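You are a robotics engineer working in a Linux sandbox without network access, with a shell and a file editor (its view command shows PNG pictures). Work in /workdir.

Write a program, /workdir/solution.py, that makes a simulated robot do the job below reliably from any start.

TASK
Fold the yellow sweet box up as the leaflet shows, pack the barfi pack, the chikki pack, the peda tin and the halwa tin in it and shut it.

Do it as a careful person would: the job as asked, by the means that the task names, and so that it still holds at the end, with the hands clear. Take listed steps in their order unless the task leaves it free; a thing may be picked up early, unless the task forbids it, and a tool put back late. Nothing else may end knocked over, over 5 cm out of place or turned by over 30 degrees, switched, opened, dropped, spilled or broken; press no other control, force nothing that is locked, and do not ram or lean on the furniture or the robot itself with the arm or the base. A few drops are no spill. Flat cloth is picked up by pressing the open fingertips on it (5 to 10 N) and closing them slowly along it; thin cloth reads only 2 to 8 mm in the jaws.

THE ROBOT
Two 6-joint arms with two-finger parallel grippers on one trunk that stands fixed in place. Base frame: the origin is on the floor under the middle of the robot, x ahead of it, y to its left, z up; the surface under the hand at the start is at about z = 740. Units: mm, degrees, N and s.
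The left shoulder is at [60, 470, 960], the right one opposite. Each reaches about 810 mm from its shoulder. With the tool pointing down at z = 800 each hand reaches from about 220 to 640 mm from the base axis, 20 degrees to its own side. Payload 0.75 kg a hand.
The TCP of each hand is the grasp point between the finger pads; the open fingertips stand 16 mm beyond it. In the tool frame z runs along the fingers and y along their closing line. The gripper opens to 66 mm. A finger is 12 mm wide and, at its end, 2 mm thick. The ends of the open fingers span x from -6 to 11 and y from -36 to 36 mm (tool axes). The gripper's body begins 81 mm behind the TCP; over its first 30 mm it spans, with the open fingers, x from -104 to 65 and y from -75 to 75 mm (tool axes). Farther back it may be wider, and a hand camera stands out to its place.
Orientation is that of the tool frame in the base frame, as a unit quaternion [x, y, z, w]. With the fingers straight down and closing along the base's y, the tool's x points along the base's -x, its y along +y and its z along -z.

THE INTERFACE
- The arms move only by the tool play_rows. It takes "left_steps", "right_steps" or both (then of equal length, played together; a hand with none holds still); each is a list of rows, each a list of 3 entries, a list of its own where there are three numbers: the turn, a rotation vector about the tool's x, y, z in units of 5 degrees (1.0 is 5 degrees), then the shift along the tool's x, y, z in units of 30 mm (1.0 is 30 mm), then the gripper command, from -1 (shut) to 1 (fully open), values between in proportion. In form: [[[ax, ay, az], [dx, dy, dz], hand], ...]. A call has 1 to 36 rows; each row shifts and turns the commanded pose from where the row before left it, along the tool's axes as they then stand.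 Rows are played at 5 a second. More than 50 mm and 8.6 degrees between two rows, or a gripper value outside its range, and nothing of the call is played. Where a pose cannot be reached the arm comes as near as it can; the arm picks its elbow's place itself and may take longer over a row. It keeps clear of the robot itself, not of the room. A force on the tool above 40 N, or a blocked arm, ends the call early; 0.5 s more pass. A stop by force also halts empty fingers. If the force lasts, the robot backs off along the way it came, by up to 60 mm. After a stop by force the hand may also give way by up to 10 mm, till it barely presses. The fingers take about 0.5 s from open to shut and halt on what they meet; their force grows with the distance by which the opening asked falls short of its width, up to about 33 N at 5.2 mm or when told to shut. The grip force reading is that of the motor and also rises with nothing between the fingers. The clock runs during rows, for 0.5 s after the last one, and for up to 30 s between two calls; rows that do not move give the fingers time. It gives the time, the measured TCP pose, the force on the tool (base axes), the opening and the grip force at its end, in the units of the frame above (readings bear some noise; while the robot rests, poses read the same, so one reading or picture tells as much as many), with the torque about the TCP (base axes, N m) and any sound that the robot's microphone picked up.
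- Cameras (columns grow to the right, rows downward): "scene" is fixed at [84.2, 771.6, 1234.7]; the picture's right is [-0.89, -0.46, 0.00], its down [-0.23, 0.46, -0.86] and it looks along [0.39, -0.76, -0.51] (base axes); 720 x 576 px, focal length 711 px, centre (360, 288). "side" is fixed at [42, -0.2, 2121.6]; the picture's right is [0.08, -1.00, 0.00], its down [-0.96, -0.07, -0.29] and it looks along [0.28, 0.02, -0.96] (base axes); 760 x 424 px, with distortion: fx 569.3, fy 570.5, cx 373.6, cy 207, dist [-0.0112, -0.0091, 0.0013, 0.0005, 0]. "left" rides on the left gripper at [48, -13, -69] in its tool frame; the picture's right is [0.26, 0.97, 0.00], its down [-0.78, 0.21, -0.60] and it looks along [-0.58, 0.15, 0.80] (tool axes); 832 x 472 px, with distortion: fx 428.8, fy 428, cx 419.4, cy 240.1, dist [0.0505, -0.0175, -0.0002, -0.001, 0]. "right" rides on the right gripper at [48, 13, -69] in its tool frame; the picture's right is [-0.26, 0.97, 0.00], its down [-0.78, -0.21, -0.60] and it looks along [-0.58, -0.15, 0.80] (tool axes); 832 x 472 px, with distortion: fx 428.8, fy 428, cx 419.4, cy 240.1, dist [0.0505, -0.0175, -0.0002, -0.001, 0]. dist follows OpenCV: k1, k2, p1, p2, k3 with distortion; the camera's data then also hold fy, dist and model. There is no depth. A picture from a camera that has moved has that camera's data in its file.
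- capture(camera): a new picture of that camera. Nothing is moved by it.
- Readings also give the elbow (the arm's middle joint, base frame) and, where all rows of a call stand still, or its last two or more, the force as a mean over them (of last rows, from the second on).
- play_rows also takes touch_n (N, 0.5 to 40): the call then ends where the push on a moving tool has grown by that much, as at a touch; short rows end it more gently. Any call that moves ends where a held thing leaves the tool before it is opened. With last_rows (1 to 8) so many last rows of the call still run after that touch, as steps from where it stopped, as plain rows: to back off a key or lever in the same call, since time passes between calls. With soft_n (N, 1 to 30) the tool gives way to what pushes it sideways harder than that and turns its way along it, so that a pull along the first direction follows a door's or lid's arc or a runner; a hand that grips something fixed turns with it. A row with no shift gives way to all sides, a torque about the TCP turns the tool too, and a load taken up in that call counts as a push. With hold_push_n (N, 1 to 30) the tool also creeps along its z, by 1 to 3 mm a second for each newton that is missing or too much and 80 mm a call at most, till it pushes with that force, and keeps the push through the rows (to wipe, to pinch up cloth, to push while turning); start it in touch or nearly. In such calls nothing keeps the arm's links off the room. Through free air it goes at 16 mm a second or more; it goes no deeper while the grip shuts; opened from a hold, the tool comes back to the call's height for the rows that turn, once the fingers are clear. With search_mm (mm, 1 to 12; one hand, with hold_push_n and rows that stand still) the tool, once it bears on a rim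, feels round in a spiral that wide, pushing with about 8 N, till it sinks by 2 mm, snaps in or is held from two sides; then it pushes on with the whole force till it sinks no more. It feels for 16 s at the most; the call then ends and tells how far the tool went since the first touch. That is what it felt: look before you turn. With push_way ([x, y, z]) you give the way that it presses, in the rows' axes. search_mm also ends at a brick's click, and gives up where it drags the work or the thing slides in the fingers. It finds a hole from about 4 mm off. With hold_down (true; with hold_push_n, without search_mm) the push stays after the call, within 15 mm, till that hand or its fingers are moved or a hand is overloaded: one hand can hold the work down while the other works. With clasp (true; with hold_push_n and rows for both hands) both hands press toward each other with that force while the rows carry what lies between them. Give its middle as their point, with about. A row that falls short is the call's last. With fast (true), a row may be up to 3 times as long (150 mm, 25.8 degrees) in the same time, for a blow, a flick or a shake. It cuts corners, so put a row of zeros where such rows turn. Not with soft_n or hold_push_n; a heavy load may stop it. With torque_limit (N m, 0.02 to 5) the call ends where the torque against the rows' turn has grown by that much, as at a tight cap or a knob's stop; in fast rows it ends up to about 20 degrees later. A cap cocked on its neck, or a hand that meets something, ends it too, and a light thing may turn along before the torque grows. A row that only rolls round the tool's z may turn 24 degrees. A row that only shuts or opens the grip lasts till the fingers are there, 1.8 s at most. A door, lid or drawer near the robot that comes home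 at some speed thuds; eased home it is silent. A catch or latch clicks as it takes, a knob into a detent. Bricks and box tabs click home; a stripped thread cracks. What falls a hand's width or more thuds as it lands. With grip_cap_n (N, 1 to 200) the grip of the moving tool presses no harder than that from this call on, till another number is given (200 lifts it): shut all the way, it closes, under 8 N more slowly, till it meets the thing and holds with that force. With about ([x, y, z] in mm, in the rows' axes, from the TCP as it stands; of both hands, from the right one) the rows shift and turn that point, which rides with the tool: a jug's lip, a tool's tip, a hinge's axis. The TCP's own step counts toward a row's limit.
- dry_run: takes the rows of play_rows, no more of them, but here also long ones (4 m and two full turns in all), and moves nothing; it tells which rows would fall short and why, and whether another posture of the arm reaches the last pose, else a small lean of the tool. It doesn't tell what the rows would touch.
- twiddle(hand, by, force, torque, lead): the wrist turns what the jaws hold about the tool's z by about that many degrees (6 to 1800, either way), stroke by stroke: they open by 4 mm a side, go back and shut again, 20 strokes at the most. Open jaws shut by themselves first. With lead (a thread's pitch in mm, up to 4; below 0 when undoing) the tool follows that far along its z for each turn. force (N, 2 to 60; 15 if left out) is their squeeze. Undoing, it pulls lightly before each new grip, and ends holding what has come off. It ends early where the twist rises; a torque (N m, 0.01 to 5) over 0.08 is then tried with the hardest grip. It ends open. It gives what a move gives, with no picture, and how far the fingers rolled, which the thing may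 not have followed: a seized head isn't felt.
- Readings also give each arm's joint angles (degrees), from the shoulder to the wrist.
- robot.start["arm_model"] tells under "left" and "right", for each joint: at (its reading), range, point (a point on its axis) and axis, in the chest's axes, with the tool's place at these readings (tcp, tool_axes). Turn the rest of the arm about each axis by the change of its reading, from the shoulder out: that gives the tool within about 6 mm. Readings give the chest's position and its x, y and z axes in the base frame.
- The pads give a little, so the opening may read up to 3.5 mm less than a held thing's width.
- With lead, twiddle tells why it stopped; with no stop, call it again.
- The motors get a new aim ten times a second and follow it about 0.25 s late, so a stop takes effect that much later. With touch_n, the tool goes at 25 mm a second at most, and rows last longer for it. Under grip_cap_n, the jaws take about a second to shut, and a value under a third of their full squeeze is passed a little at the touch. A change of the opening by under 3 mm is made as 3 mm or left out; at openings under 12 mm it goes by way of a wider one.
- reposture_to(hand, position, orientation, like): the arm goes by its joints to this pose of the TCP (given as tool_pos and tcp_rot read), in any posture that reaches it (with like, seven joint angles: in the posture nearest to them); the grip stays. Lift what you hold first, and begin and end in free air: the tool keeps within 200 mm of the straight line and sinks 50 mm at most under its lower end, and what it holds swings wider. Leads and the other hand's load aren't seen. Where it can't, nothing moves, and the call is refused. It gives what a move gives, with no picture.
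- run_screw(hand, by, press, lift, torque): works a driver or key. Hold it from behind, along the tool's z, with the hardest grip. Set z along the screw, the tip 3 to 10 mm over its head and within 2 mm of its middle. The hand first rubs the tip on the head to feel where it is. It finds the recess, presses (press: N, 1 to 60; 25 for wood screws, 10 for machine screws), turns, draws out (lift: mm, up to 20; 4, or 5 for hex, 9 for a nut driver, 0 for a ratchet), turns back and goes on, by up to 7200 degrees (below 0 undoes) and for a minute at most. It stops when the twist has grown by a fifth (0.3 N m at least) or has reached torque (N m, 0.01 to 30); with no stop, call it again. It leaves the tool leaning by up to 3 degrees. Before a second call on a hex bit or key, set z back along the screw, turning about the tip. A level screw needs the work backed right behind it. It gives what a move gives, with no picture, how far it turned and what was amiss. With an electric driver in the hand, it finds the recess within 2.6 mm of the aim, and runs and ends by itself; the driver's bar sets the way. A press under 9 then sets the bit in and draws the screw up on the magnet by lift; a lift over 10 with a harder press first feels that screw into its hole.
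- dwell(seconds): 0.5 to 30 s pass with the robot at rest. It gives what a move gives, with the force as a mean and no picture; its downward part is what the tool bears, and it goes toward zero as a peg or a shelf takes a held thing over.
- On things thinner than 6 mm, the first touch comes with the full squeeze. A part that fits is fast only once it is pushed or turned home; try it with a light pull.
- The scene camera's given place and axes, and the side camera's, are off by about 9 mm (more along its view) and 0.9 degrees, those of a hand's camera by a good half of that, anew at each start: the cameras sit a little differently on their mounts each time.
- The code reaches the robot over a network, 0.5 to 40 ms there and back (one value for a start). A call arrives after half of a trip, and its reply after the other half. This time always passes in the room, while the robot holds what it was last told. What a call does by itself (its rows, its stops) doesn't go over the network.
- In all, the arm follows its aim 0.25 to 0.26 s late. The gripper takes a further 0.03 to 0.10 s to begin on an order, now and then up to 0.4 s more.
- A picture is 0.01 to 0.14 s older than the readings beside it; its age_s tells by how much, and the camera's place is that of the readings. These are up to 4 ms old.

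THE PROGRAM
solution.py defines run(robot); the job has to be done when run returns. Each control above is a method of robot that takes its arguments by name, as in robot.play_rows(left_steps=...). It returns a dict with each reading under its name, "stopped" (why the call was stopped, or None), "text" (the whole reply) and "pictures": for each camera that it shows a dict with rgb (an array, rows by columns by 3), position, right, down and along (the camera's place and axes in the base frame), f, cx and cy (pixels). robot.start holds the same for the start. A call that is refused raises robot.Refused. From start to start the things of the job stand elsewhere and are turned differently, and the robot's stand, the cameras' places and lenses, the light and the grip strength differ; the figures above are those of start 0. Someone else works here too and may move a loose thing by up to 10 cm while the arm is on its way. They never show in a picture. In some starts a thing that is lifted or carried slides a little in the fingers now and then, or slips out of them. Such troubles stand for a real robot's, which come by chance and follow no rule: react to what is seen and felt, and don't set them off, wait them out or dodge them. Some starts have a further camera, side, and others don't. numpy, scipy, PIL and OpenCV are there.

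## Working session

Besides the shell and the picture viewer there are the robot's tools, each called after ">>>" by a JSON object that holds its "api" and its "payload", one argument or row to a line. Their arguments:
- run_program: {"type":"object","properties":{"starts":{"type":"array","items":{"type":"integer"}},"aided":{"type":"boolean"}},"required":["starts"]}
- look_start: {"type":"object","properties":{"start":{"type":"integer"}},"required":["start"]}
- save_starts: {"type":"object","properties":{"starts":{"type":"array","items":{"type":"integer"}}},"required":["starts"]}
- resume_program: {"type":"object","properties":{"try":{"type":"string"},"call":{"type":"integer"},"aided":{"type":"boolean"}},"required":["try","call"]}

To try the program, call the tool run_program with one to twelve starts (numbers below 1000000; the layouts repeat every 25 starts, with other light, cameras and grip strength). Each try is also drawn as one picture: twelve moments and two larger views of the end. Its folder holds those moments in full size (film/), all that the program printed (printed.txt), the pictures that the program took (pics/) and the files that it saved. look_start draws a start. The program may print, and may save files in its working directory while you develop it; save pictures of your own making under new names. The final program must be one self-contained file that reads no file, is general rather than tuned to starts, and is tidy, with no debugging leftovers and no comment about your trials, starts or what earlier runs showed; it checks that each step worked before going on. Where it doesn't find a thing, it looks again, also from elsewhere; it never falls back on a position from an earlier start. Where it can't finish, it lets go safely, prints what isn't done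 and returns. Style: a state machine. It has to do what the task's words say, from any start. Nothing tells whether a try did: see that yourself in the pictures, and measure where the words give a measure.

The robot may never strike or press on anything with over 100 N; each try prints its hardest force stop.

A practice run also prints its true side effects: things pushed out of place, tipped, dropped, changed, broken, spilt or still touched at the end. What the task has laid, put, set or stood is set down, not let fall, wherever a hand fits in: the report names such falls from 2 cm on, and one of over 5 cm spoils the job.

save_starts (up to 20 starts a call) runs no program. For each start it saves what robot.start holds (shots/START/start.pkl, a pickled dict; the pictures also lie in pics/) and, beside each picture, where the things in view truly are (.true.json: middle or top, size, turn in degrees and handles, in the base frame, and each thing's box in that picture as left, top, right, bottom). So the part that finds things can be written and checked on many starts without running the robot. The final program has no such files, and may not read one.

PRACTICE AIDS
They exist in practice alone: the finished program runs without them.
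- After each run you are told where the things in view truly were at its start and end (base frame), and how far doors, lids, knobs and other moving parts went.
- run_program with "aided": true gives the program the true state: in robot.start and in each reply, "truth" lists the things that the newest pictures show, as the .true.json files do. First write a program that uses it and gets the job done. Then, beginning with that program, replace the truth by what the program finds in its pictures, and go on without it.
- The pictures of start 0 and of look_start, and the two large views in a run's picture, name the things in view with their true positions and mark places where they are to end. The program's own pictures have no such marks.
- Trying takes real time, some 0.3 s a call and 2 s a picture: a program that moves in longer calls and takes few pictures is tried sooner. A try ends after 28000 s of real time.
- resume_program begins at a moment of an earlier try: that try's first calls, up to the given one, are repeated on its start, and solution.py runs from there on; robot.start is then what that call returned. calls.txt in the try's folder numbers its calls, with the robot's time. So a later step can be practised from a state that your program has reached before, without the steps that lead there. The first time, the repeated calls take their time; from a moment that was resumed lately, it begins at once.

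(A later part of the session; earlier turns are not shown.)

```bash
cd /workdir; cat src/g_hands.py
```

```text
# ---------------------------------------------------------------- handwork

class Crease:
    """A crease that lies on the table, and the hand's spots for turning the flap beyond it."""

    def __init__(self, frame, point, out, length):
        self.frame, self.length = frame, length
        self.point, self.out = np.array([*point, 0.0]), np.array([*out, 0.0])
        self.slant, self.facing = 0, 0

    def poses(self, slants):
        """Slants along the crease, with either facing that closes the fingers across it."""
        return [(slant, facing) for slant in slants for facing in ((270, 90) if self.out[0] else (180, 0))]

    def posed(self, pose):
        self.slant, self.facing = pose
        return self

    def tool(self, lean):
        frame = self.frame
        slant = (0, self.slant) if self.out[0] else (self.slant, 0)
        return rot(frame.axes @ np.cross(UP, self.out) * frame.lid_side * lean) @ frame.tool(*slant, self.facing)

    def along(self, angle):
        return cos(angle) * self.out + sin(angle) * UP

    def pinch(self, turn, span, opening, height, force=0.0, inwards=0.0):
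        """The inner fingertip on the card short of the crease, the outer one 'span' from it, turned up about it."""
        inner = self.point - (62 - self.length) * self.out + height * UP
        return Spot(self.frame.place(inner + span / 2 * self.along(turn)), self.tool(-turn), opening,
                    self.frame.axes @ (-force * UP - inwards * self.out))

    def behind(self, angle, radius, lean, opening=66.0, press=0.0, drive=0.0, deeper=0.0):
        """The outer fingertip behind the flap at that angle, pressing towards the crease and driving it on."""
        frame, tool = self.frame, self.tool(lean)
        radial, normal = self.along(angle), self.along(angle + 90)
        finger = frame.place(self.point + 1.5 * UP + radius * radial - 1.5 * normal) + deeper * tool[:, 2]
        across = tool[:, 1] * np.sign(tool[:, 1] @ frame.axes @ self.out)
        return Spot(finger - opening / 2 * across, tool, opening, frame.axes @ (drive * normal - press * radial))


class Hands:
    """What the two hands do to the box. 'front' is the hand on the front wall's side, 'back' the other."""

    def __init__(self, rig, frame):
        self.rig, self.frame, self.angles = rig, frame, dict.fromkeys(CREASES, 0.0)
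        self.front, self.back = ("right", "left") if frame.lid_side > 0 else ("left", "right")

    def end(self, hand):
        return 1 if hand == self.back else -1

    def surface(self):
        return surface(self.frame, self.angles)

    def headroom(self):
        """The height at which the fingertips pass over the box."""
        return max(85.0, self.surface()[:, 2].max() - TABLE + 30)

    def approach(self, hand, spot):
        """Over the box to above the spot, and down to it."""
        rig, height = self.rig, self.headroom()
        rig.rise([hand], height)
        rig.travel({hand: spot.but(UP * max(0.0, TABLE + height - spot.tip[2]), push=(0, 0, 0))})
        if spot.tip[2] < TABLE + height:
            rig.go(hand, spot, free=True)

    def let_go(self, hands):
        """From wherever the hands have stopped: stop pushing, open the fingers a little and draw back along them."""
        spots = {hand: self.rig.actual(hand) for hand in hands}
        paths = {}
        for hand, spot in spots.items():
            spot.opening = min(66.0, spot.opening + 16)
            if spot.tip[2] < TABLE + self.headroom():
                paths[hand] = [spot, spot.but(4 * UP), spot.but(45 * UP - 25 * spot.tool[:, 2])]
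        if paths:
            self.rig.move(paths, 12, grip_cap_n=200)

    def part(self):
        """Take the hands up over the box, and apart if they are close."""
        rig = self.rig
        rig.rise(HANDS, self.headroom() + 15)
        if rig.aimed("left").distance(rig.aimed("right").points()) < 40:
            rig.move({hand: [rig.aimed(hand).but((0, -70 * SIGN[hand], 0))] for hand in HANDS})

    def hold(self, hand, x, y, leans=(28, 34, 22, 40)):
        """Press the card down on the table with the shut fingers, leaning out of the other hand's way."""
        rig, end = self.rig, self.end(hand)
        poses = [(0, end * lean, facing) for lean in leans for facing in (180 + 90 * end, 180 - 90 * end)]
        pose = rig.choose(hand, lambda pose: [self.frame.spot((x, y, z), pose) for z in (3, 85)], poses, [])
        self.approach(hand, self.frame.spot((x, y, 13), pose))
        rig.go(hand, self.frame.spot((x, y, 3), pose), self.frame.spot((x, y, 3), pose, push=(0, 0, -17)), step=5)

    def drag(self, goal):
        """Slide the blank to the goal with the fingertips of both hands."""
        rig, start = self.rig, self.frame
        holds = {self.back: ((0, 190), (0, 12, 90)), self.front: ((0, -20), (0, -15, 270))}

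        def spot(frame, hand, height, push=(0, 0, 0)):
            return frame.spot((*holds[hand][0], height), holds[hand][1]).but(push=push)

        rig.rise(HANDS, self.headroom())
        rig.travel({hand: spot(start, hand, self.headroom()) for hand in HANDS})
        rig.move({hand: [spot(start, hand, 13)] for hand in HANDS}, free=True)
        rig.move({hand: [spot(start, hand, 3), spot(start, hand, 3, -10 * UP)] for hand in HANDS}, 5)
        paths = {}
        for hand in HANDS:
            height = rig.actual(hand).tip[2] - TABLE
            way = spot(goal, hand, 0).tip - spot(start, hand, 0).tip
            push = 8 * way / max(np.linalg.norm(way), 3.0) - 10 * UP
            paths[hand] = [spot(start.towards(goal, part), hand, height, push) for part in (0, 0.25, 0.5, 0.75, 1)]
        rig.move(paths, 8)
        rig.move({hand: [rig.actual(hand).but(UP * z, opening=0) for z in (0, 15, 85)] for hand in HANDS}, 15)

    def slide(self, goal):
        """Take the box by its finished front wall and slide it to the goal."""
        rig, hand, start = self.rig, self.front, self.frame

        def spot(frame, pose, z, opening):
            return frame.spot((0, -68.2, z), pose, opening)

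        pose = rig.choose(hand, lambda pose: [spot(frame, pose, z, 40) for frame in (start, goal) for z in (32, 85)],
                          [(lean, 0, facing) for lean in (0, -10, -20) for facing in (180, 0)])
        self.approach(hand, spot(start, pose, 32, 40))
        rig.go(hand, spot(start, pose, 32, 0), spot(start, pose, 32, 0), grip_cap_n=12)
        rig.go(hand, spot(goal, pose, 32, 0), step=10)
        rig.go(hand, spot(goal, pose, 32, 40), spot(goal, pose, 32, 40), spot(goal, pose, 85, 40), grip_cap_n=200)

    def prise(self, hand, crease, tilt):
        """Raise a flat flap: with one fingertip on the card, catch the flap's edge with the other and turn the hand."""
        rig, arm, length = self.rig, self.rig.arms[hand], crease.length
        inside, top, force = 62 - length, 45.0, 17.0
        crease.posed(rig.choose(hand, lambda pose: [crease.posed(pose).pinch(turn, 66, 66, 3) for turn in (-6, 8, 20, 32, top)],
                                crease.poses((0, -5, 5, -10, 10, -15, 15, -20, 20))))
        self.approach(hand, crease.pinch(-tilt, 66, 66, 14))
        rig.go(hand, crease.pinch(-tilt, 66, 66, 3), crease.pinch(-tilt, 66, 66, 3, force), step=5)
        height = rig.actual(hand).tip[2] - TABLE + 1.5
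        rig.go(hand, crease.pinch(-tilt, 66, length + 4, height, force, 4), grip_cap_n=10)
        inside = np.clip(arm.width + 2 - length, 5, inside)
        steps, q = [], arm.aim
        for turn in (-1, 2, 6, 10, 16, 22, 29, 36, 43):
            span = inside * cos(turn) + np.sqrt(length ** 2 - (inside * sin(turn)) ** 2)
            spot = crease.pinch(turn, span, length + (4 if turn < 0 else -4), height, force, np.interp(turn, (10, 36), (4, 0)))
            q = arm.joints_for(spot.tip, spot.tool, q)
            steps.append((q, spot.opening, spot.push))
        rig.play({hand: steps})
        rig.go(hand, crease.pinch(turn, 66, 66, height, 6), crease.pinch(turn, 66, 66, height + 2),
               crease.pinch(turn, 66, 66, height + 12), crease.pinch(turn / 2, 66, 66, height + 35),
               crease.pinch(0, 66, 66, height + 70), grip_cap_n=200)

    def push_up(self, hand, crease, angle, slants, radius):
        """Get a finger behind a flap that stands at that angle, and push it upright."""
        rig, length = self.rig, crease.length
        depth = min(length * sin(angle) - 1, 22)
        crease.posed(rig.choose(hand, lambda pose: [crease.posed(pose).behind(min(angle, 45), length + 8, 8, deeper=depth),
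                                                    crease.behind(90, radius, 5, 40), crease.behind(135, radius, 15, 40)],
                                crease.poses(slants)))
        if angle > 45:
            self.approach(hand, crease.behind(angle - 14, length, 8, deeper=14))
            rig.go(hand, crease.behind(max(70, angle), radius, 5, 50, drive=2), step=8)
            return
        self.approach(hand, crease.behind(angle, length + 9, 8, deeper=depth - 7))
        rig.go(hand, crease.behind(angle, length + 8, 8, deeper=depth).but(push=-2 * UP), step=8)
        rig.go(hand, crease.behind(angle, length, 8, press=6, deeper=depth),
               crease.behind(angle + 10, length, 8, press=6, drive=2, deeper=depth),
               crease.behind(max(40, angle + 12), length, 8, press=6, drive=4, deeper=depth + 2),
               crease.behind(max(55, angle + 14), length, 8, press=3, drive=4, deeper=depth + 4),
               crease.behind(max(70, angle + 16), radius, 5, 50, drive=4), step=8)

    def fold(self, hand, crease, angle, to, slants, seconds, drive):
        """Push a flap over to the angle 'to' and keep it there, so that the crease sets."""
        rig, radius = self.rig, crease.length - 14
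        self.push_up(hand, crease, angle, slants, radius)
        rig.go(hand, *[crease.behind(a, radius, 5 if a < 130 else 15, 40 if a < 140 else 20, drive=4 if a < 130 else drive)
                       for a in (*np.arange(95, to, 20), to)], step=8)
        rig.wait(seconds)
        away = crease.behind(0.45 * to, radius + 8, 8, 48)
        rig.go(hand, *[crease.behind(a, radius + 2, 12, 30) for a in np.arange(to - 25, 100, -25)],
               crease.behind(0.5 * to + 10, radius + 4, 8, 48), away, away.but(45 * UP), step=12)

    def ease(self, hand, crease, angle):
        """With the inner finger, push an upright flap back out to that angle if it leans in further."""
        def spot(inwards, height):
            across = crease.length * cos(angle) - inwards + 25
            return Spot(self.frame.place(crease.point + across * crease.out + height * UP), crease.tool(0), 50)

        crease.posed(self.rig.choose(hand, lambda pose: [crease.posed(pose) and spot(22, 85), spot(0, 26)], crease.poses((10, 15, 20, 25))))
        self.approach(hand, spot(22, 26))
        self.rig.go(hand, spot(0, 26), spot(0, 26), spot(0, 26), spot(18, 26), spot(18, 60), step=6)

    def brace(self, hand, side):
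        """Take a side by its faces and keep the box down, the side leaning out a little; returns the spot for setting it upright."""
        rig, end = self.rig, self.end(hand)

        def spot(pose, x, z, opening, force=0):
            return self.frame.spot((side * x, end * (12 + 0.5 * z), z), pose, opening, (0, 0, -force))

        poses = [(side * 9, end * lean, facing) for lean in (28, 34, 40, 46, 22) for facing in (180 + 90 * end, 180 - 90 * end)]
        pose = rig.choose(hand, lambda pose: [spot(pose, 93, 85, 56), spot(pose, 88, 26, 56)], poses, [])
        self.approach(hand, spot(pose, 93, 70, 56))
        rig.go(hand, spot(pose, 86, 26, 56), spot(pose, 83, 26, 0), spot(pose, 83, 26, 0), spot(pose, 86, 26, 0, 12), step=12)
        return spot((-side * 4, *pose[1:]), 80, 26, 0, 4)

    def fold_ear(self, side, end):
        """Brace the side, sweep its ear round and pinch it flat against the side."""
        rig = self.rig
        hand = self.back if end > 0 else self.front

        def spot(pose, x, y, opening, z=26):
            return self.frame.spot((side * (x + opening / 2), end * y, z), pose, opening)

        upright = self.brace(other(hand), side)
        poses = [(lean_x, end * lean_y, facing) for lean_y in (10, 16, 22, 28, 34) for lean_x in (0, -side * 8) for facing in (270, 90)]
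        pose = rig.choose(hand, lambda pose: [spot(pose, 132, 74, 0), spot(pose, 108, 108, 0), spot(pose, 42, 60, 64),
                                              spot(pose, 77, 36, 12)], poses)
        self.approach(hand, spot(pose, 132, 74, 0))
        rig.go(hand, spot(pose, 122, 91, 0), spot(pose, 105, 102, 0), spot(pose, 80, 107, 24), spot(pose, 58, 100, 48), spot(pose, 44, 82, 62),
               spot(pose, 42, 60, 64), spot(pose, 46, 38, 58), spot(pose, 66, 36, 32), spot(pose, 77, 36, 12), step=8)
        rig.go(hand, spot(pose, 52, 42, 56), spot(pose, 44, 50, 64), spot(pose, 44, 50, 64, 80), spot(pose, 10, 100, 64, 95), step=12)
        rig.go(other(hand), upright)
        rig.wait(3)
        upright = upright.but(push=(0, 0, 0))
        rig.go(other(hand), upright, upright.but(opening=50), upright.but(-70 * upright.tool[:, 2], 50))

    def roll(self):
        """With one finger, push the front wall up and the inner wall over the ears; then pinch both walls together."""
        rig, hand = self.rig, self.front
        way = [(-190, 4, 36, 0, 0, -2), (-176, 3, 36, 0, 4, -1), (-163, 26, 36, 0, 3.5, 1), (-140, 55, 40, 20, 4, 0),
               (-118, 64, 44, 46, 4, -2), (-97, 72, 47, 58, 3.5, -2), (-77, 76, 48, 60, 3, -2), (-62, 73, 48, 48, 4, -2),
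               (-50, 66, 46, 34, 5, -2), (-48, 57, 32, 29, 5, -4), (-48, 48, 16, 26, 5, -7), (-48, 38, 2, 26, 4, -7),
               (-50, 30, 0, 34, 0, -5), (-50, 22, 0, 34, 0, -3), (-56, 19, 0, 22, 0, -1), (-62, 18, 0, 12, 0, 0)]       # the inner fingertip's y and z, the lean, the opening, the push along y and z

        def path(slant):
            return [self.frame.spot((28, y - opening / 2 * cos(lean), z - opening / 2 * sin(lean)), (slant, -lean, 180), opening, (0, *push))
                    for y, z, lean, opening, *push in way]

        self.hold(self.back, 0, 50, (34, 28))
        spots = path(rig.choose(hand, path, (6, 0, 12)))
        self.approach(hand, spots[0].but(8 * UP, push=(0, 0, 0)))
        rig.go(hand, *spots[:-2], step=7)
        rig.go(hand, *spots[-2:], spots[-1].but(opening=0), step=7, grip_cap_n=9)
        if not 5 < rig.arms[hand].width < 30:
            raise Stopped("the fingers do not hold the two walls")

    def seat(self):
        """While the front hand pinches the wall, press on its top with the other till the tabs click."""
        rig, frame, hand, arm, grip = self.rig, self.frame, self.back, self.rig.arms[self.front], self.rig.actual(self.front)

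        def pinch(force):
            """The outer finger stays where it is, as the walls close up."""
            return grip.but(frame.axes @ (0, (arm.width - grip.opening) / 2, 0), 0, -force * UP)

        def spot(pose, z, force=0, aside=0):
            return frame.spot((-58, y + aside, z), pose, 0, (0, 0, -force))

        y = -69
        poses = [(-lean_x, lean_y, facing) for lean_x in (15, 22, 28) for lean_y in (15, 25, 32) for facing in (270, 90, 225, 45)]
        pose = rig.choose(hand, lambda pose: [spot(pose, 55), spot(pose, 85)], poses)
        rig.go(self.front, pinch(8))
        rig.rise([hand], 75)
        rig.travel({hand: spot(pose, 78, aside=50)})
        y = frame.local(rig.actual(self.front).tip)[1] - arm.width / 2 + 3
        for _ in range(3):
            rig.go(hand, spot(pose, 72), free=True)
            rig.go(hand, spot(pose, 58), spot(pose, 57, 3), step=5)
            for force in (12, 20, 24, 27, 30, 33):
                rig.go(hand, spot(pose, 56, force), step=6)
                rig.wait(1)
                _, slid, height = frame.local(rig.actual(hand).tip)
                if rig.clicks < 2 and height > 47:
                    rig.go(self.front, pinch(force - 6 if arm.width < 11 else 8))
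                if rig.clicks > 1 or height <= 47:
                    break
            rig.go(hand, spot(pose, 58, aside=slid - y), spot(pose, 76, aside=slid - y))
            if rig.clicks or height > 47:
                break
            y -= 5 * np.sign(slid - y)
        rig.move({hand: [spot(pose, 90, aside=80)], self.front: [pinch(0)]})
        rig.go(self.front, pinch(0).but(opening=60), pinch(0).but(70 * UP, 60), grip_cap_n=200)

    def raise_lid(self):
        """Hold the base down, take the lid by its near wing and stand it upright with the back wall."""
        rig, frame, hand, wing = self.rig, self.frame, self.back, self.angles["near wing"]
        crease, start = Crease(frame, (-77.1, 185), (-1, 0), 42.5), self.angles["back"]

        def spot(pose, back, opening):
            turn, shift = folded({"back": back})["lid"]
            return Spot(frame.place(turn @ (crease.point + 1.5 * UP + 17 * crease.along(wing)) + shift),
                        frame.axes @ turn @ frame.axes.T @ crease.posed(pose).tool(90 - wing), opening)

        self.hold(self.front, 25, -15, (28, 22))
        pose = rig.choose(hand, lambda pose: [spot(pose, back, 0) for back in (0, 20, 40, 60, 85)], [(48, 90), (48, 270)])
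        first, last = spot(pose, start, 36), spot(pose, 85, 40)
        self.approach(hand, first.but(-55 * first.tool[:, 2]))
        rig.go(hand, first, first.but(opening=0), first.but(opening=0), step=10, grip_cap_n=12)
        rig.go(hand, *[spot(pose, back, 0) for back in np.linspace(start, 85, 7)[1:]], step=10)
        rig.wait(6)
        away = Spot(last.tip + 50 * UP, spot(pose, 55, 40).tool, 40)
        rig.go(hand, last, last, away, Spot(away.tip + frame.axes @ (0, 130, 0), spot(pose, 20, 40).tool, 40), grip_cap_n=200)

    def shut(self):
        """The back hand brings the lid over; the front hand steadies the box, tucks the flap in and presses the lid flush."""
        rig, frame, front, back = self.rig, self.frame, self.front, self.back
        wall, lid, flap = (self.angles[name] for name in ("back", "lid", "flap"))

        def on_lid(wall, lid, radius):
            turn, shift = folded({"back": wall, "lid": lid})["lid"]
            return turn @ (0, 122.6 + radius, 0) + shift, turn[:, 1], turn[:, 2]

        def behind(pose, wall, lid, radius, press, drive, lean=35):
            """The foremost finger behind the lid; with a radius beyond its end, hooked that far over it."""
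            point, along, inwards = on_lid(wall, lid, min(radius, 134.5))
            over = max(radius - 134.5, 0)
            tip = point + over * np.array([0, -sin(lean), -cos(lean)]) + (35 + 0.45 * over) * np.array([0, cos(lean), -sin(lean)])
            return frame.spot(tip, (pose[0], lean, pose[1]), 66, press * along + drive * inwards)

        def astride(pose, lid, down=3, forward=2):
            """One finger on the lid, the other behind the back wall."""
            top, rear = on_lid(90, lid, 45)[0], np.array([0, 73.1, 36])
            lean = np.degrees(np.arctan2(top[2] - rear[2], rear[1] - top[1]))
            return frame.spot((top + rear) / 2, (pose[0], lean, pose[1]), np.linalg.norm(top - rear), (0, -forward, -down))

        def on_flap(lid, flap, drive=0, off=0, radius=30):
            turn, shift = folded({"back": 90, "lid": lid, "flap": flap})["flap"]
            return frame.spot(turn @ (0, 255.6 + radius, -1 - off) + shift, (0, -48, 180), 0, drive * turn[:, 2])

        def on_wall(y, z, force=0, lean=48, opening=0):
            return frame.spot((0, y, z), (0, -lean, 180), opening, (0, 0, -force))

        def path(pose):
            way = [(wall, lid, 159.5, -1, 0), (wall + 10, lid + 3, 159.5, -1.5, 1), (max(62, wall + 12), max(6, lid + 4), 149.5, -1, 1.5),
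                   (86, max(10, lid + 5), 110, 0, 1.5), (90, max(25, lid + 6), 85, 0, 2), (90, max(40, lid + 7), 56, 0, 2.5, 42),
                   (90, max(48, lid + 8), 48, 0, 3, 46)]
            return [behind(pose, *stage) for stage in way]

        self.approach(front, on_wall(-61, 64))
        rig.go(front, on_wall(-61, 55), on_wall(-61, 54.5, 10), step=5)
        pose = rig.choose(back, lambda pose: path(pose) + [astride(pose, 63), astride(pose, 90)],
                          [(lean, facing) for lean in (0, 10, 20, -10) for facing in (180, 0)])
        self.approach(back, path(pose)[0].but(frame.axes @ (0, 14, 0), push=(0, 0, 0)))
        rig.go(back, *path(pose), step=7)
        rig.go(front, on_wall(-66, 60), on_wall(-115, 66), on_flap(63, flap, 0, 35))
        rig.go(back, astride(pose, 63), step=6)
        rig.go(front, on_flap(63, flap), on_flap(63, max(80, flap), 2), on_flap(63, 95, 4), on_flap(63, 106, 5), step=5)
        rig.move({back: [astride(pose, 71, 4), astride(pose, 79, 5)], front: [on_flap(71, 103, 5), on_flap(79, 101, 4, radius=20)]}, 3)
        rig.go(front, on_flap(79, 101, 0, 20, 20), on_wall(-100, 105, 0, 30), on_wall(-62, 100, 0, 3, 18))
        rig.move({back: [astride(pose, 84, 6)], front: [on_wall(-61, 68, 0, 3, 18)]}, 4)
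        rig.move({back: [astride(pose, 88, 4)], front: [on_wall(-60, 54, 14, 3, 18)]}, 3)
        rig.wait(8)
        rig.go(back, astride(pose, 88, 0, 0), astride(pose, 88, 0, 0).but(frame.axes @ (0, 8, 25), 66), step=4)
        rig.go(front, on_wall(-60, 56, 0, 3, 18), on_wall(-75, 90, 0, 3, 18), step=6)
```

```bash
cd /workdir; cat src/h_porter.py; cat dev/x4.py
```

```text
class Porter:
    """Takes the sweets from place to place."""

    def __init__(self, hands, eyes, sweets, leaflet):
        self.hands, self.rig, self.eyes, self.sweets, self.leaflet = hands, hands.rig, eyes, sweets, leaflet

    def obstacles(self, sweet):
        """Points of all that stands up from the table, but for that sweet."""
        box = self.hands.surface()
        return np.vstack([box[box[:, 2] > TABLE + 6], self.leaflet, [0, 0, 0]] + [each.surface() for each in self.sweets if each is not sweet])

    @staticmethod
    def grasp(sweet, pose, place, yaw, floor=0.0):
        tool = rot_z(yaw) @ attitude(*pose)
        return Spot(np.r_[place, TABLE + floor + sweet.height / 2] + (sweet.height / 2 - 6) * tool[:, 2], tool, sweet.width)

    def plan(self, sweet, goals, leans, floor):
        """The hand's spots for taking the sweet and for leaving it at one of the goals (place and heading); or None."""
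        obstacles = self.obstacles(sweet)

        def ends(choice):
            pose, yaw, goal = choice
            return self.grasp(sweet, pose, sweet.place, yaw), self.grasp(sweet, pose, *goal, floor)

        def spots(choice):
            start, end = ends(choice)
            yield from (start.but(UP * lift, 66) for lift in (0, 40, 90))
            yield from (end.but(opening=0), end.but(UP * 70))
            yield from self.route(sweet, start, end, obstacles)

        yaws = range(0, 360, 30) if sweet.round else (sweet.yaw, sweet.yaw + 180)
        choices = [((along, across, facing), yaw, (place, yaw if turned is None else turned)) for along, across in leans
                   for place, turned in goals for yaw in sorted(yaws, key=lambda yaw: abs(wrap(yaw - (turned or 0))))
                   for facing in (180, 0)]
        choice = self.rig.choose(hand_for(sweet.place), spots, choices, [obstacles], 0.0, 4.9)
        return choice and (*ends(choice), choice[2][0], choice[2][1] - choice[1])

    @staticmethod
    def route(sweet, start, end, obstacles):
        """Spots along which the held sweet goes from above its start to above its end, no higher than it must."""
        count = start.rows_to(end, 25.0) + 1
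        spots, lifts = [start.towards(end, part) for part in np.linspace(0, 1, count)], []
        for spot in spots:
            away = np.linalg.norm(obstacles[:, :2] - spot.tip[:2], axis=1)
            lift = np.max(obstacles[away < sweet.radius + 12, 2] - TABLE + 12, initial=18)
            while spot.but(lift * UP).distance(np.vstack([obstacles[away < 200], [0, 0, 0]])) < 10:
                lift += 10
            lifts.append(lift)
        return [spot.but(max(lifts[max(k - 1, 0):k + 2]) * UP) for k, spot in enumerate(spots)]

    def carry(self, sweet, plan):
        """Picks the sweet up and sets it down as planned."""
        rig, hand, (start, end, place, turn) = self.rig, hand_for(sweet.place), plan
        self.hands.approach(hand, start.but(36 * UP, 66))
        start = start.but(self.offset(hand, sweet))
        rig.go(hand, start.but(24 * UP, 66), start.but(opening=66), step=6)
        if rig.actual(hand).tip[2] > start.tip[2] + 7:
            raise Stopped("the fingers came down on something")
        rig.go(hand, start.but(opening=0), start.but(opening=0), grip_cap_n=12)
        if not self.holds(hand, sweet):
            raise Stopped("the fingers missed the " + sweet.name)
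        end = end.but(UP * (rig.actual(hand).tip[2] - start.tip[2]))
        sweet.held_by = hand
        rig.go(hand, *[spot.but(opening=0) for spot in self.route(sweet, start, end, self.obstacles(sweet))], step=26, free=True, loaded=True)
        if not self.holds(hand, sweet):
            raise Stopped("the " + sweet.name + " slipped out")
        sweet.place, sweet.yaw = place, sweet.yaw + turn
        rig.go(hand, end.but(14 * UP, 0), step=12, free=True)
        rig.go(hand, end.but(opening=0), end.but(opening=0, push=-2.5 * UP), step=4)
        self.release(sweet, end)

    def offset(self, hand, sweet):
        """How far the sweet is from its known place, as the hand above it sees it; nothing if the fingers hide too much."""
        for miss, pose in sweet.finds(self.eyes.take(hand)):
            if np.linalg.norm(pose[:2] - sweet.place) < 13 and (sweet.round or abs(wrap(2 * (pose[2] - sweet.yaw))) < 20):
                return np.r_[pose[:2] - sweet.place, 0] * (miss < 2.4)
        raise Stopped("the " + sweet.name + " is no longer where it was seen")

    def holds(self, hand, sweet):
        return sweet.width - 9 < self.rig.arms[hand].width < sweet.width + 9

    def release(self, sweet, spot):
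        hand, sweet.held_by = sweet.held_by, None
        opened = spot.but(opening=self.rig.arms[hand].width + 8)
        self.rig.go(hand, opened, opened, opened.but(UP * (TABLE + 75 - spot.tip[2])), step=10, grip_cap_n=200)

    def set_down(self, sweet):
        """After a stop: lowers the sweet where it is, if it is still in the fingers, until it rests on something."""
        rig, hand = self.rig, sweet.held_by
        spot = rig.actual(hand).but(opening=0)
        sweet.place = spot.tip[:2]
        while self.holds(hand, sweet) and rig.actual(hand).tip[2] < spot.tip[2] + 4 and spot.tip[2] > TABLE + 3:
            spot = spot.but(-UP * min(8.0, spot.tip[2] - TABLE - 2))
            rig.go(hand, spot, step=4)
        self.release(sweet, rig.actual(hand))

    def draw_in(self, sweet):
        """Slides a sweet that is too far off for a grasp towards the shoulder, with the shut fingers on its top."""
        rig, hand = self.rig, hand_for(sweet.place)
        top = np.r_[sweet.place, TABLE + sweet.height]
        way = (shoulder(hand) - top) * (1, 1, 0)
        way /= np.linalg.norm(way)
        bearing = np.degrees(np.arctan2(way[1], way[0]))

        def spot(pose, drawn, lift, push=(0, 0, 0)):
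            return Spot(top + drawn * way + lift * UP, rot_z(bearing) @ attitude(*pose), 0, push)

        pose = rig.choose(hand, lambda pose: [spot(pose, 0, 0), spot(pose, 0, 65), spot(pose, 90, 0)],
                          [(lean, across, facing) for across in (0, 15, -15, 30, -30) for lean in (20, 30, 40, 50)
                           for facing in (0, 90, 270)], [self.obstacles(sweet)])
        self.hands.approach(hand, spot(pose, 0, 10))
        rig.go(hand, spot(pose, 0, 0), spot(pose, 0, 0, -4 * UP), spot(pose, 90, 0, -4 * UP), spot(pose, 90, 15), step=6)
        sweet.place = sweet.place + 90 * way[:2]


def hand_for(place):
    return "left" if place[1] > 0 else "right"


# ================================================================ DEV ONLY
import pickle, sys, os, io, time, traceback
np.set_printoptions(precision=1, suppress=True, linewidth=220)
def mock(): return 'MOCK' in globals()
say=print
def print(*a):
    if mock() or globals().get('LOUD'): say(*a)
    else:
        t=' '.join(map(str,a))
        if t.startswith(('! T','DONE','until')) or 'stopped' in t or 'reach' in t: say(t[:100])
    if not mock():
        with open('trace.txt','a') as f: say(*a,file=f)
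TN={'front':'front wall','top':'wall top','inner':'inner wall','back':'back wall','lid':'lid','flap':'lid flap'}
def truth_name(n,ls):
    if n in TN: return TN[n]
    side,part=n.split(' ',1); return ('right ' if (side=='far')==(ls>0) else 'left ')+part.replace('wing','lid wing')
AB=lambda n:''.join(w[0] for w in n.split()) if ' ' in n else n[:2]
class Proxy:
    def __init__(s,robot): s.r=robot; s.start=robot.start; s.Refused=robot.Refused; s.n=0; s.T={}; s.fresh=set(); s.take(robot.start); s.pics=[]
    def take(s,r):
        for t in r.get('truth',[]):
            n=t['name'].replace('yellow sweet box','').strip() or 'box'; s.T[n]=t; s.fresh.add(n)
    def __getattr__(s,name):
        def call(**k):
            r=getattr(s.r,name)(**k); s.n+=1; s.take(r)
            extra=[l for l in r.get('text','').split('\n') if l and not l.startswith(('left_','right_','time_s','chest','truth','stops so far','left joints','right joints'))] if name!='capture' else []
            fr=[f.name for f in traceback.extract_stack()[-9:-1] if f.name not in ('play','move','go','run','work','call','note')][-3:]
            if not mock():
                if extra: print(s.n,fr[-1],'>>',' | '.join(e[:110] for e in extra))
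                with open('log.txt','a') as f: f.write('%d %s %s %s\n'%(s.n,name[:4],'.'.join(fr),' '.join('%s F%s w%.0f g%.0f'%(h[0],np.round(r[h+'_wrist_force']).astype(int),r[h+'_width'],r[h+'_gripper_force']) for h in HANDS) if name!='capture' else k))
            return r
        return call
_play=Rig.play
def play(s,steps,free=False,**o):
    d=zmin=mg=xmin=lf=bx=1e9
    for i in range(max(len(p) for p in steps.values())):
        T={}
        for h,a in s.arms.items():
            q,op,_=steps[h][min(i,len(steps[h])-1)] if h in steps else (a.aim,a.opening,0)
            T[h]=Spot(*a.tip(q),op); mg=min(mg,joint_room(q))
        for h,g in (HANDS,HANDS[::-1]):
            X=T[h].points(); d=min(d,T[g].distance(X)); zmin=min(zmin,X[48:,2].min()-TABLE); xmin=min(xmin,X[:,0].min())
            if JOB.porter and len(JOB.porter.leaflet): lf=min(lf,T[h].distance(JOB.porter.leaflet))
    if d<6 or zmin<8 or mg<-4.5 or xmin<172 or lf<10: print('  !call %d hands %.0f table %.0f margin %.0f x %.0f leaflet %.0f'%(s.robot.n+1,d,zmin,mg,xmin,lf),*[f.name for f in traceback.extract_stack()[-6:-1] if f.name not in ('move','go')][-3:])
    try: _play(s,steps,free and not mock(),**o)
    finally:
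        if mock():
            for h in steps: s.arms[h].q=s.arms[h].aim.copy(); s.arms[h].width=max(9,s.arms[h].opening)
            s.clicks=2
        else:
            with open('log.txt','a') as f: f.write('      '+' '.join('%s e%s'%(h[0],((s.actual(h).tip-Spot(*s.arms[h].tip(steps[h][-1][0]),0).tip)@(JOB.hands.frame.axes if JOB.hands else np.eye(3))).round(1)) for h in steps)+'\n')
Rig.play=play
def snapshot(job):
    rig=job.rig
    return dict(arms={h:dict(a.__dict__) for h,a in rig.arms.items()},clicks=rig.clicks,eyes={k:v for k,v in job.eyes.__dict__.items() if k!='rig'},
        frame=job.hands and (*job.hands.frame.origin[:2],job.hands.frame.yaw,job.hands.frame.lid_side),angles=job.hands and dict(job.hands.angles),porter=job.porter and job.porter.leaflet,
        sweets=[(w.place,w.yaw,w.packed) for w in job.sweets],tries=dict(job.tries),doubts=dict(job.doubts),fold_to=dict(job.fold_to),locked=job.locked,state=job.state.__name__,n=rig.robot.n,T=rig.robot.T)
def restore(job,d):
    for h in HANDS: job.rig.arms[h].__dict__.update(d['arms'][h])
    job.rig.clicks=d['clicks']; job.eyes.__dict__.update(d['eyes']); job.rig.robot.n=d['n']; job.rig.robot.T=dict(d['T'],**job.rig.robot.T)
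    if d['frame']: job.hands=Hands(job.rig,Frame(*d['frame'])); job.hands.angles=d['angles']
    if d['porter'] is not None: job.porter=Porter(job.hands,job.eyes,job.sweets,d['porter'])
    for w,x in zip(job.sweets,d['sweets']): w.place,w.yaw,w.packed=x
    job.tries=Counter(d['tries']); job.doubts=d['doubts']; job.fold_to=d['fold_to']; job.locked=d.get('locked',()); job.state=getattr(job,d['state'])
def true_frame(T,ls):
    b=T['box']; return Frame(b['centre'][0],b['centre'][1],b['yaw'] if ls>0 else wrap(b['yaw']+180),ls)
class Done(Exception): pass
class Dev(Job):
    shown={}
    def __setattr__(s,k,v):
        s.__dict__[k]=v
        if k=='state' and v and 'locked' in s.__dict__ and not mock():
            pickle.dump(snapshot(s),open('st%03d.pkl'%s.rig.robot.n,'wb'))
            if v.__name__!=s.shown.get('state'): s.shown['state']=v.__name__; print(s.rig.robot.n,'==',v.__name__,'t=%.0f'%s.rig.reply['time_s'])
        if k=='state' and v and v.__name__==globals().get('UNTIL'): raise Done
    def fit(s,views):
        h=s.hands; before=dict(frame=(*h.frame.origin[:2],h.frame.yaw,h.frame.lid_side),angles=dict(h.angles),doubts=dict(s.doubts))
        fit=Job.fit(s,views); f,a=fit.box(); R=s.rig.robot; T=R.T; out=[]
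        pickle.dump(dict(before,views=[v.raw for v in views],T=T,fresh=R.fresh),open('look%03d.pkl'%R.n,'wb'))
        for n in CREASES:
            t=T.get(truth_name(n,f.lid_side),{}).get('now') if truth_name(n,f.lid_side) in R.fresh else None
            if abs(a[n]-s.shown.get(n,0))>3 or (t is not None and abs(a[n]-t)>3 and abs(a[n]-t-s.shown.get(n+'e',0))>2):
                s.shown[n]=a[n]; out.append('%s=%.0f'%(AB(n),a[n])+('' if t is None else '(%.0f)'%t)); s.shown[n+'e']=0 if t is None else a[n]-t
        e=''
        if 'box' in T: g=true_frame(T,f.lid_side); e='e%.1f,%.1f,%.1f'%(*(f.origin-g.origin)[:2],f.yaw-g.yaw)+(' tilt%d'%T['box']['tilt'] if T['box']['tilt'] else '')
        print(R.n,'look %.2f [%.0f %.0f %.0f]'%(fit.agreement,*f.origin[:2],f.yaw),e,*out); R.fresh=set()
        if globals().get('STRICT',1) and (fit.agreement<0.5 or T.get('box',{}).get('tilt',0)>8): raise Done
        return fit
    def recover(s):
        Job.recover(s); s.state=s.state
    def peer(s,sweet,place,distance):
        F=Job.peer(s,sweet,place,distance); t=s.rig.robot.T.get(sweet.name)
        pickle.dump(dict(view=LAST[0],name=sweet.name,T=s.rig.robot.T),open('peer%03d.pkl'%s.rig.robot.n,'wb'))
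        print(s.rig.robot.n,'peer',sweet.name[:5],place.round(),*['%.1f:%s'%(m,x.round()) for m,x in F[:2]],*(['e',F[0][1][:2]-t['centre'][:2],'' if sweet.round else round(wrap(2*(F[0][1][2]-t['yaw']))/2),'z',t['centre'][2]-740,'t',t['tilt']] if F and t else []))
        return F
    def find_sweets(s):
        if not mock():
            m=np.linalg.norm(s.eyes.misses,axis=1); print('calibrated',len(m),'rms %.1f max %.1f'%(np.sqrt((m**2).mean()),m.max()))
        return Job.find_sweets(s)
_st=Porter.offset
def still(s,hand,sweet):
    F=sweet.finds(s.eyes.take(hand)); pickle.dump(dict(view=LAST[0],name=sweet.name,T=s.rig.robot.T),open('peer%03d.pkl'%s.rig.robot.n,'wb'))
    print(s.rig.robot.n,'above',sweet.name[:5],*['%.1f:%s %.0f'%(m,x[:2]-sweet.place,wrap(2*(x[2]-sweet.yaw))/2) for m,x in F[:2]]); return _st(s,hand,sweet)
Porter.offset=still
_init=Stopped.__init__
def sinit(s,*a):
    _init(s,*a)
    if not a[0].startswith(('stopped','a pose')): print(JOB.rig.robot.n,'stopped:',a[0])
Stopped.__init__=sinit
LAST=[None]
_view=Eyes.view
def view(s,name,picture,doubt):
    v=_view(s,name,picture,doubt); p=dict(picture,rgb=cv2.imencode('.png',picture['rgb'])[1]); v.raw=LAST[0]=(p,v.position,v.axes,doubt,np.packbits(v.hidden)); return v
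Eyes.view=view
class Mocked(Job):
    def fit(s,views):
        class F:
            agreement=1
            def box(_): return s.hands.frame,s.hands.angles
        s.rig.clicks=1; return F()
    def peer(s,sweet,place,distance):
        sweet.finds=lambda *a:[(0,np.r_[sweet.place,sweet.yaw])]; return Job.peer(s,sweet,place,distance)
    def find_blank(s):
        s.stand_aside(HANDS); T=s.rig.robot.T; s.hands=Hands(s.rig,true_frame(T,1 if abs(T['box']['yaw'])<90 else -1)); s.eyes.take=lambda *a:None
        for w in s.sweets: w.place,w.yaw=np.array(T[w.name]['centre'][:2]),T[w.name]['yaw']
        for h in HANDS:
            for spot in s.eyes.survey(h,s.hands.frame,14): s.rig.travel({h:spot})
            s.stand_aside([h])
        p=s.rig.robot.start['pictures']['scene']; s.porter=Porter(s.hands,s.eyes,s.sweets,find_leaflet(View(p,np.array(p['position'],float),camera_axes(p),(1,1)))); s.porter.holds=lambda *a:True; s.porter.offset=lambda *a:np.zeros(3); s.porter.release=lambda w,spot,r=s.porter.release:(setattr(s.rig.arms[w.held_by],'width',w.width),r(w,spot))
        for w in s.sweets: s.locate(w)
        s.look(); return s.fold_sides
    def put_by(s,w): a=w.place; Job.put_by(s,w); print('pick put_by',w.name,a,w.place)
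def run(robot):
    global JOB
    if 'RESUME' in globals() and not mock(): Eyes.__init__=lambda s,rig:setattr(s,'rig',rig)
    JOB=job=(Mocked if mock() else Dev)(Proxy(robot))
    if 'RESUME' in globals() and not mock(): restore(job,pickle.load(open(RESUME,'rb')))
    if 'prepare' in globals(): prepare(job)
    try: job.work(); print('DONE',job.rig.robot.n,'t=%.0f'%job.rig.reply['time_s'],{k:v for k,v in job.tries.items() if v>1})
    except Done: print('until',job.rig.robot.n)
    except Trouble as t: print('! TROUBLE',t); job.let_go(); job.stand_aside(HANDS)
def tr(job,*names,cams=('scene','left','right')):
    R=job.rig.robot; R.fresh=set(); N=[truth_name(n,job.hands.frame.lid_side) for n in names]
    for cam in cams:
        R.capture(camera=cam)
        if all(n in R.fresh for n in N): break
    return ' '.join('%s=%.0f%s'%(AB(a),R.T[n]['now'],'' if n in R.fresh else '?') for a,n in zip(names,N))
def once(job,f):
    def exp():
        try: f()
        except Stopped as e: say('STOP',str(e)[:80])
    job.state=exp
```

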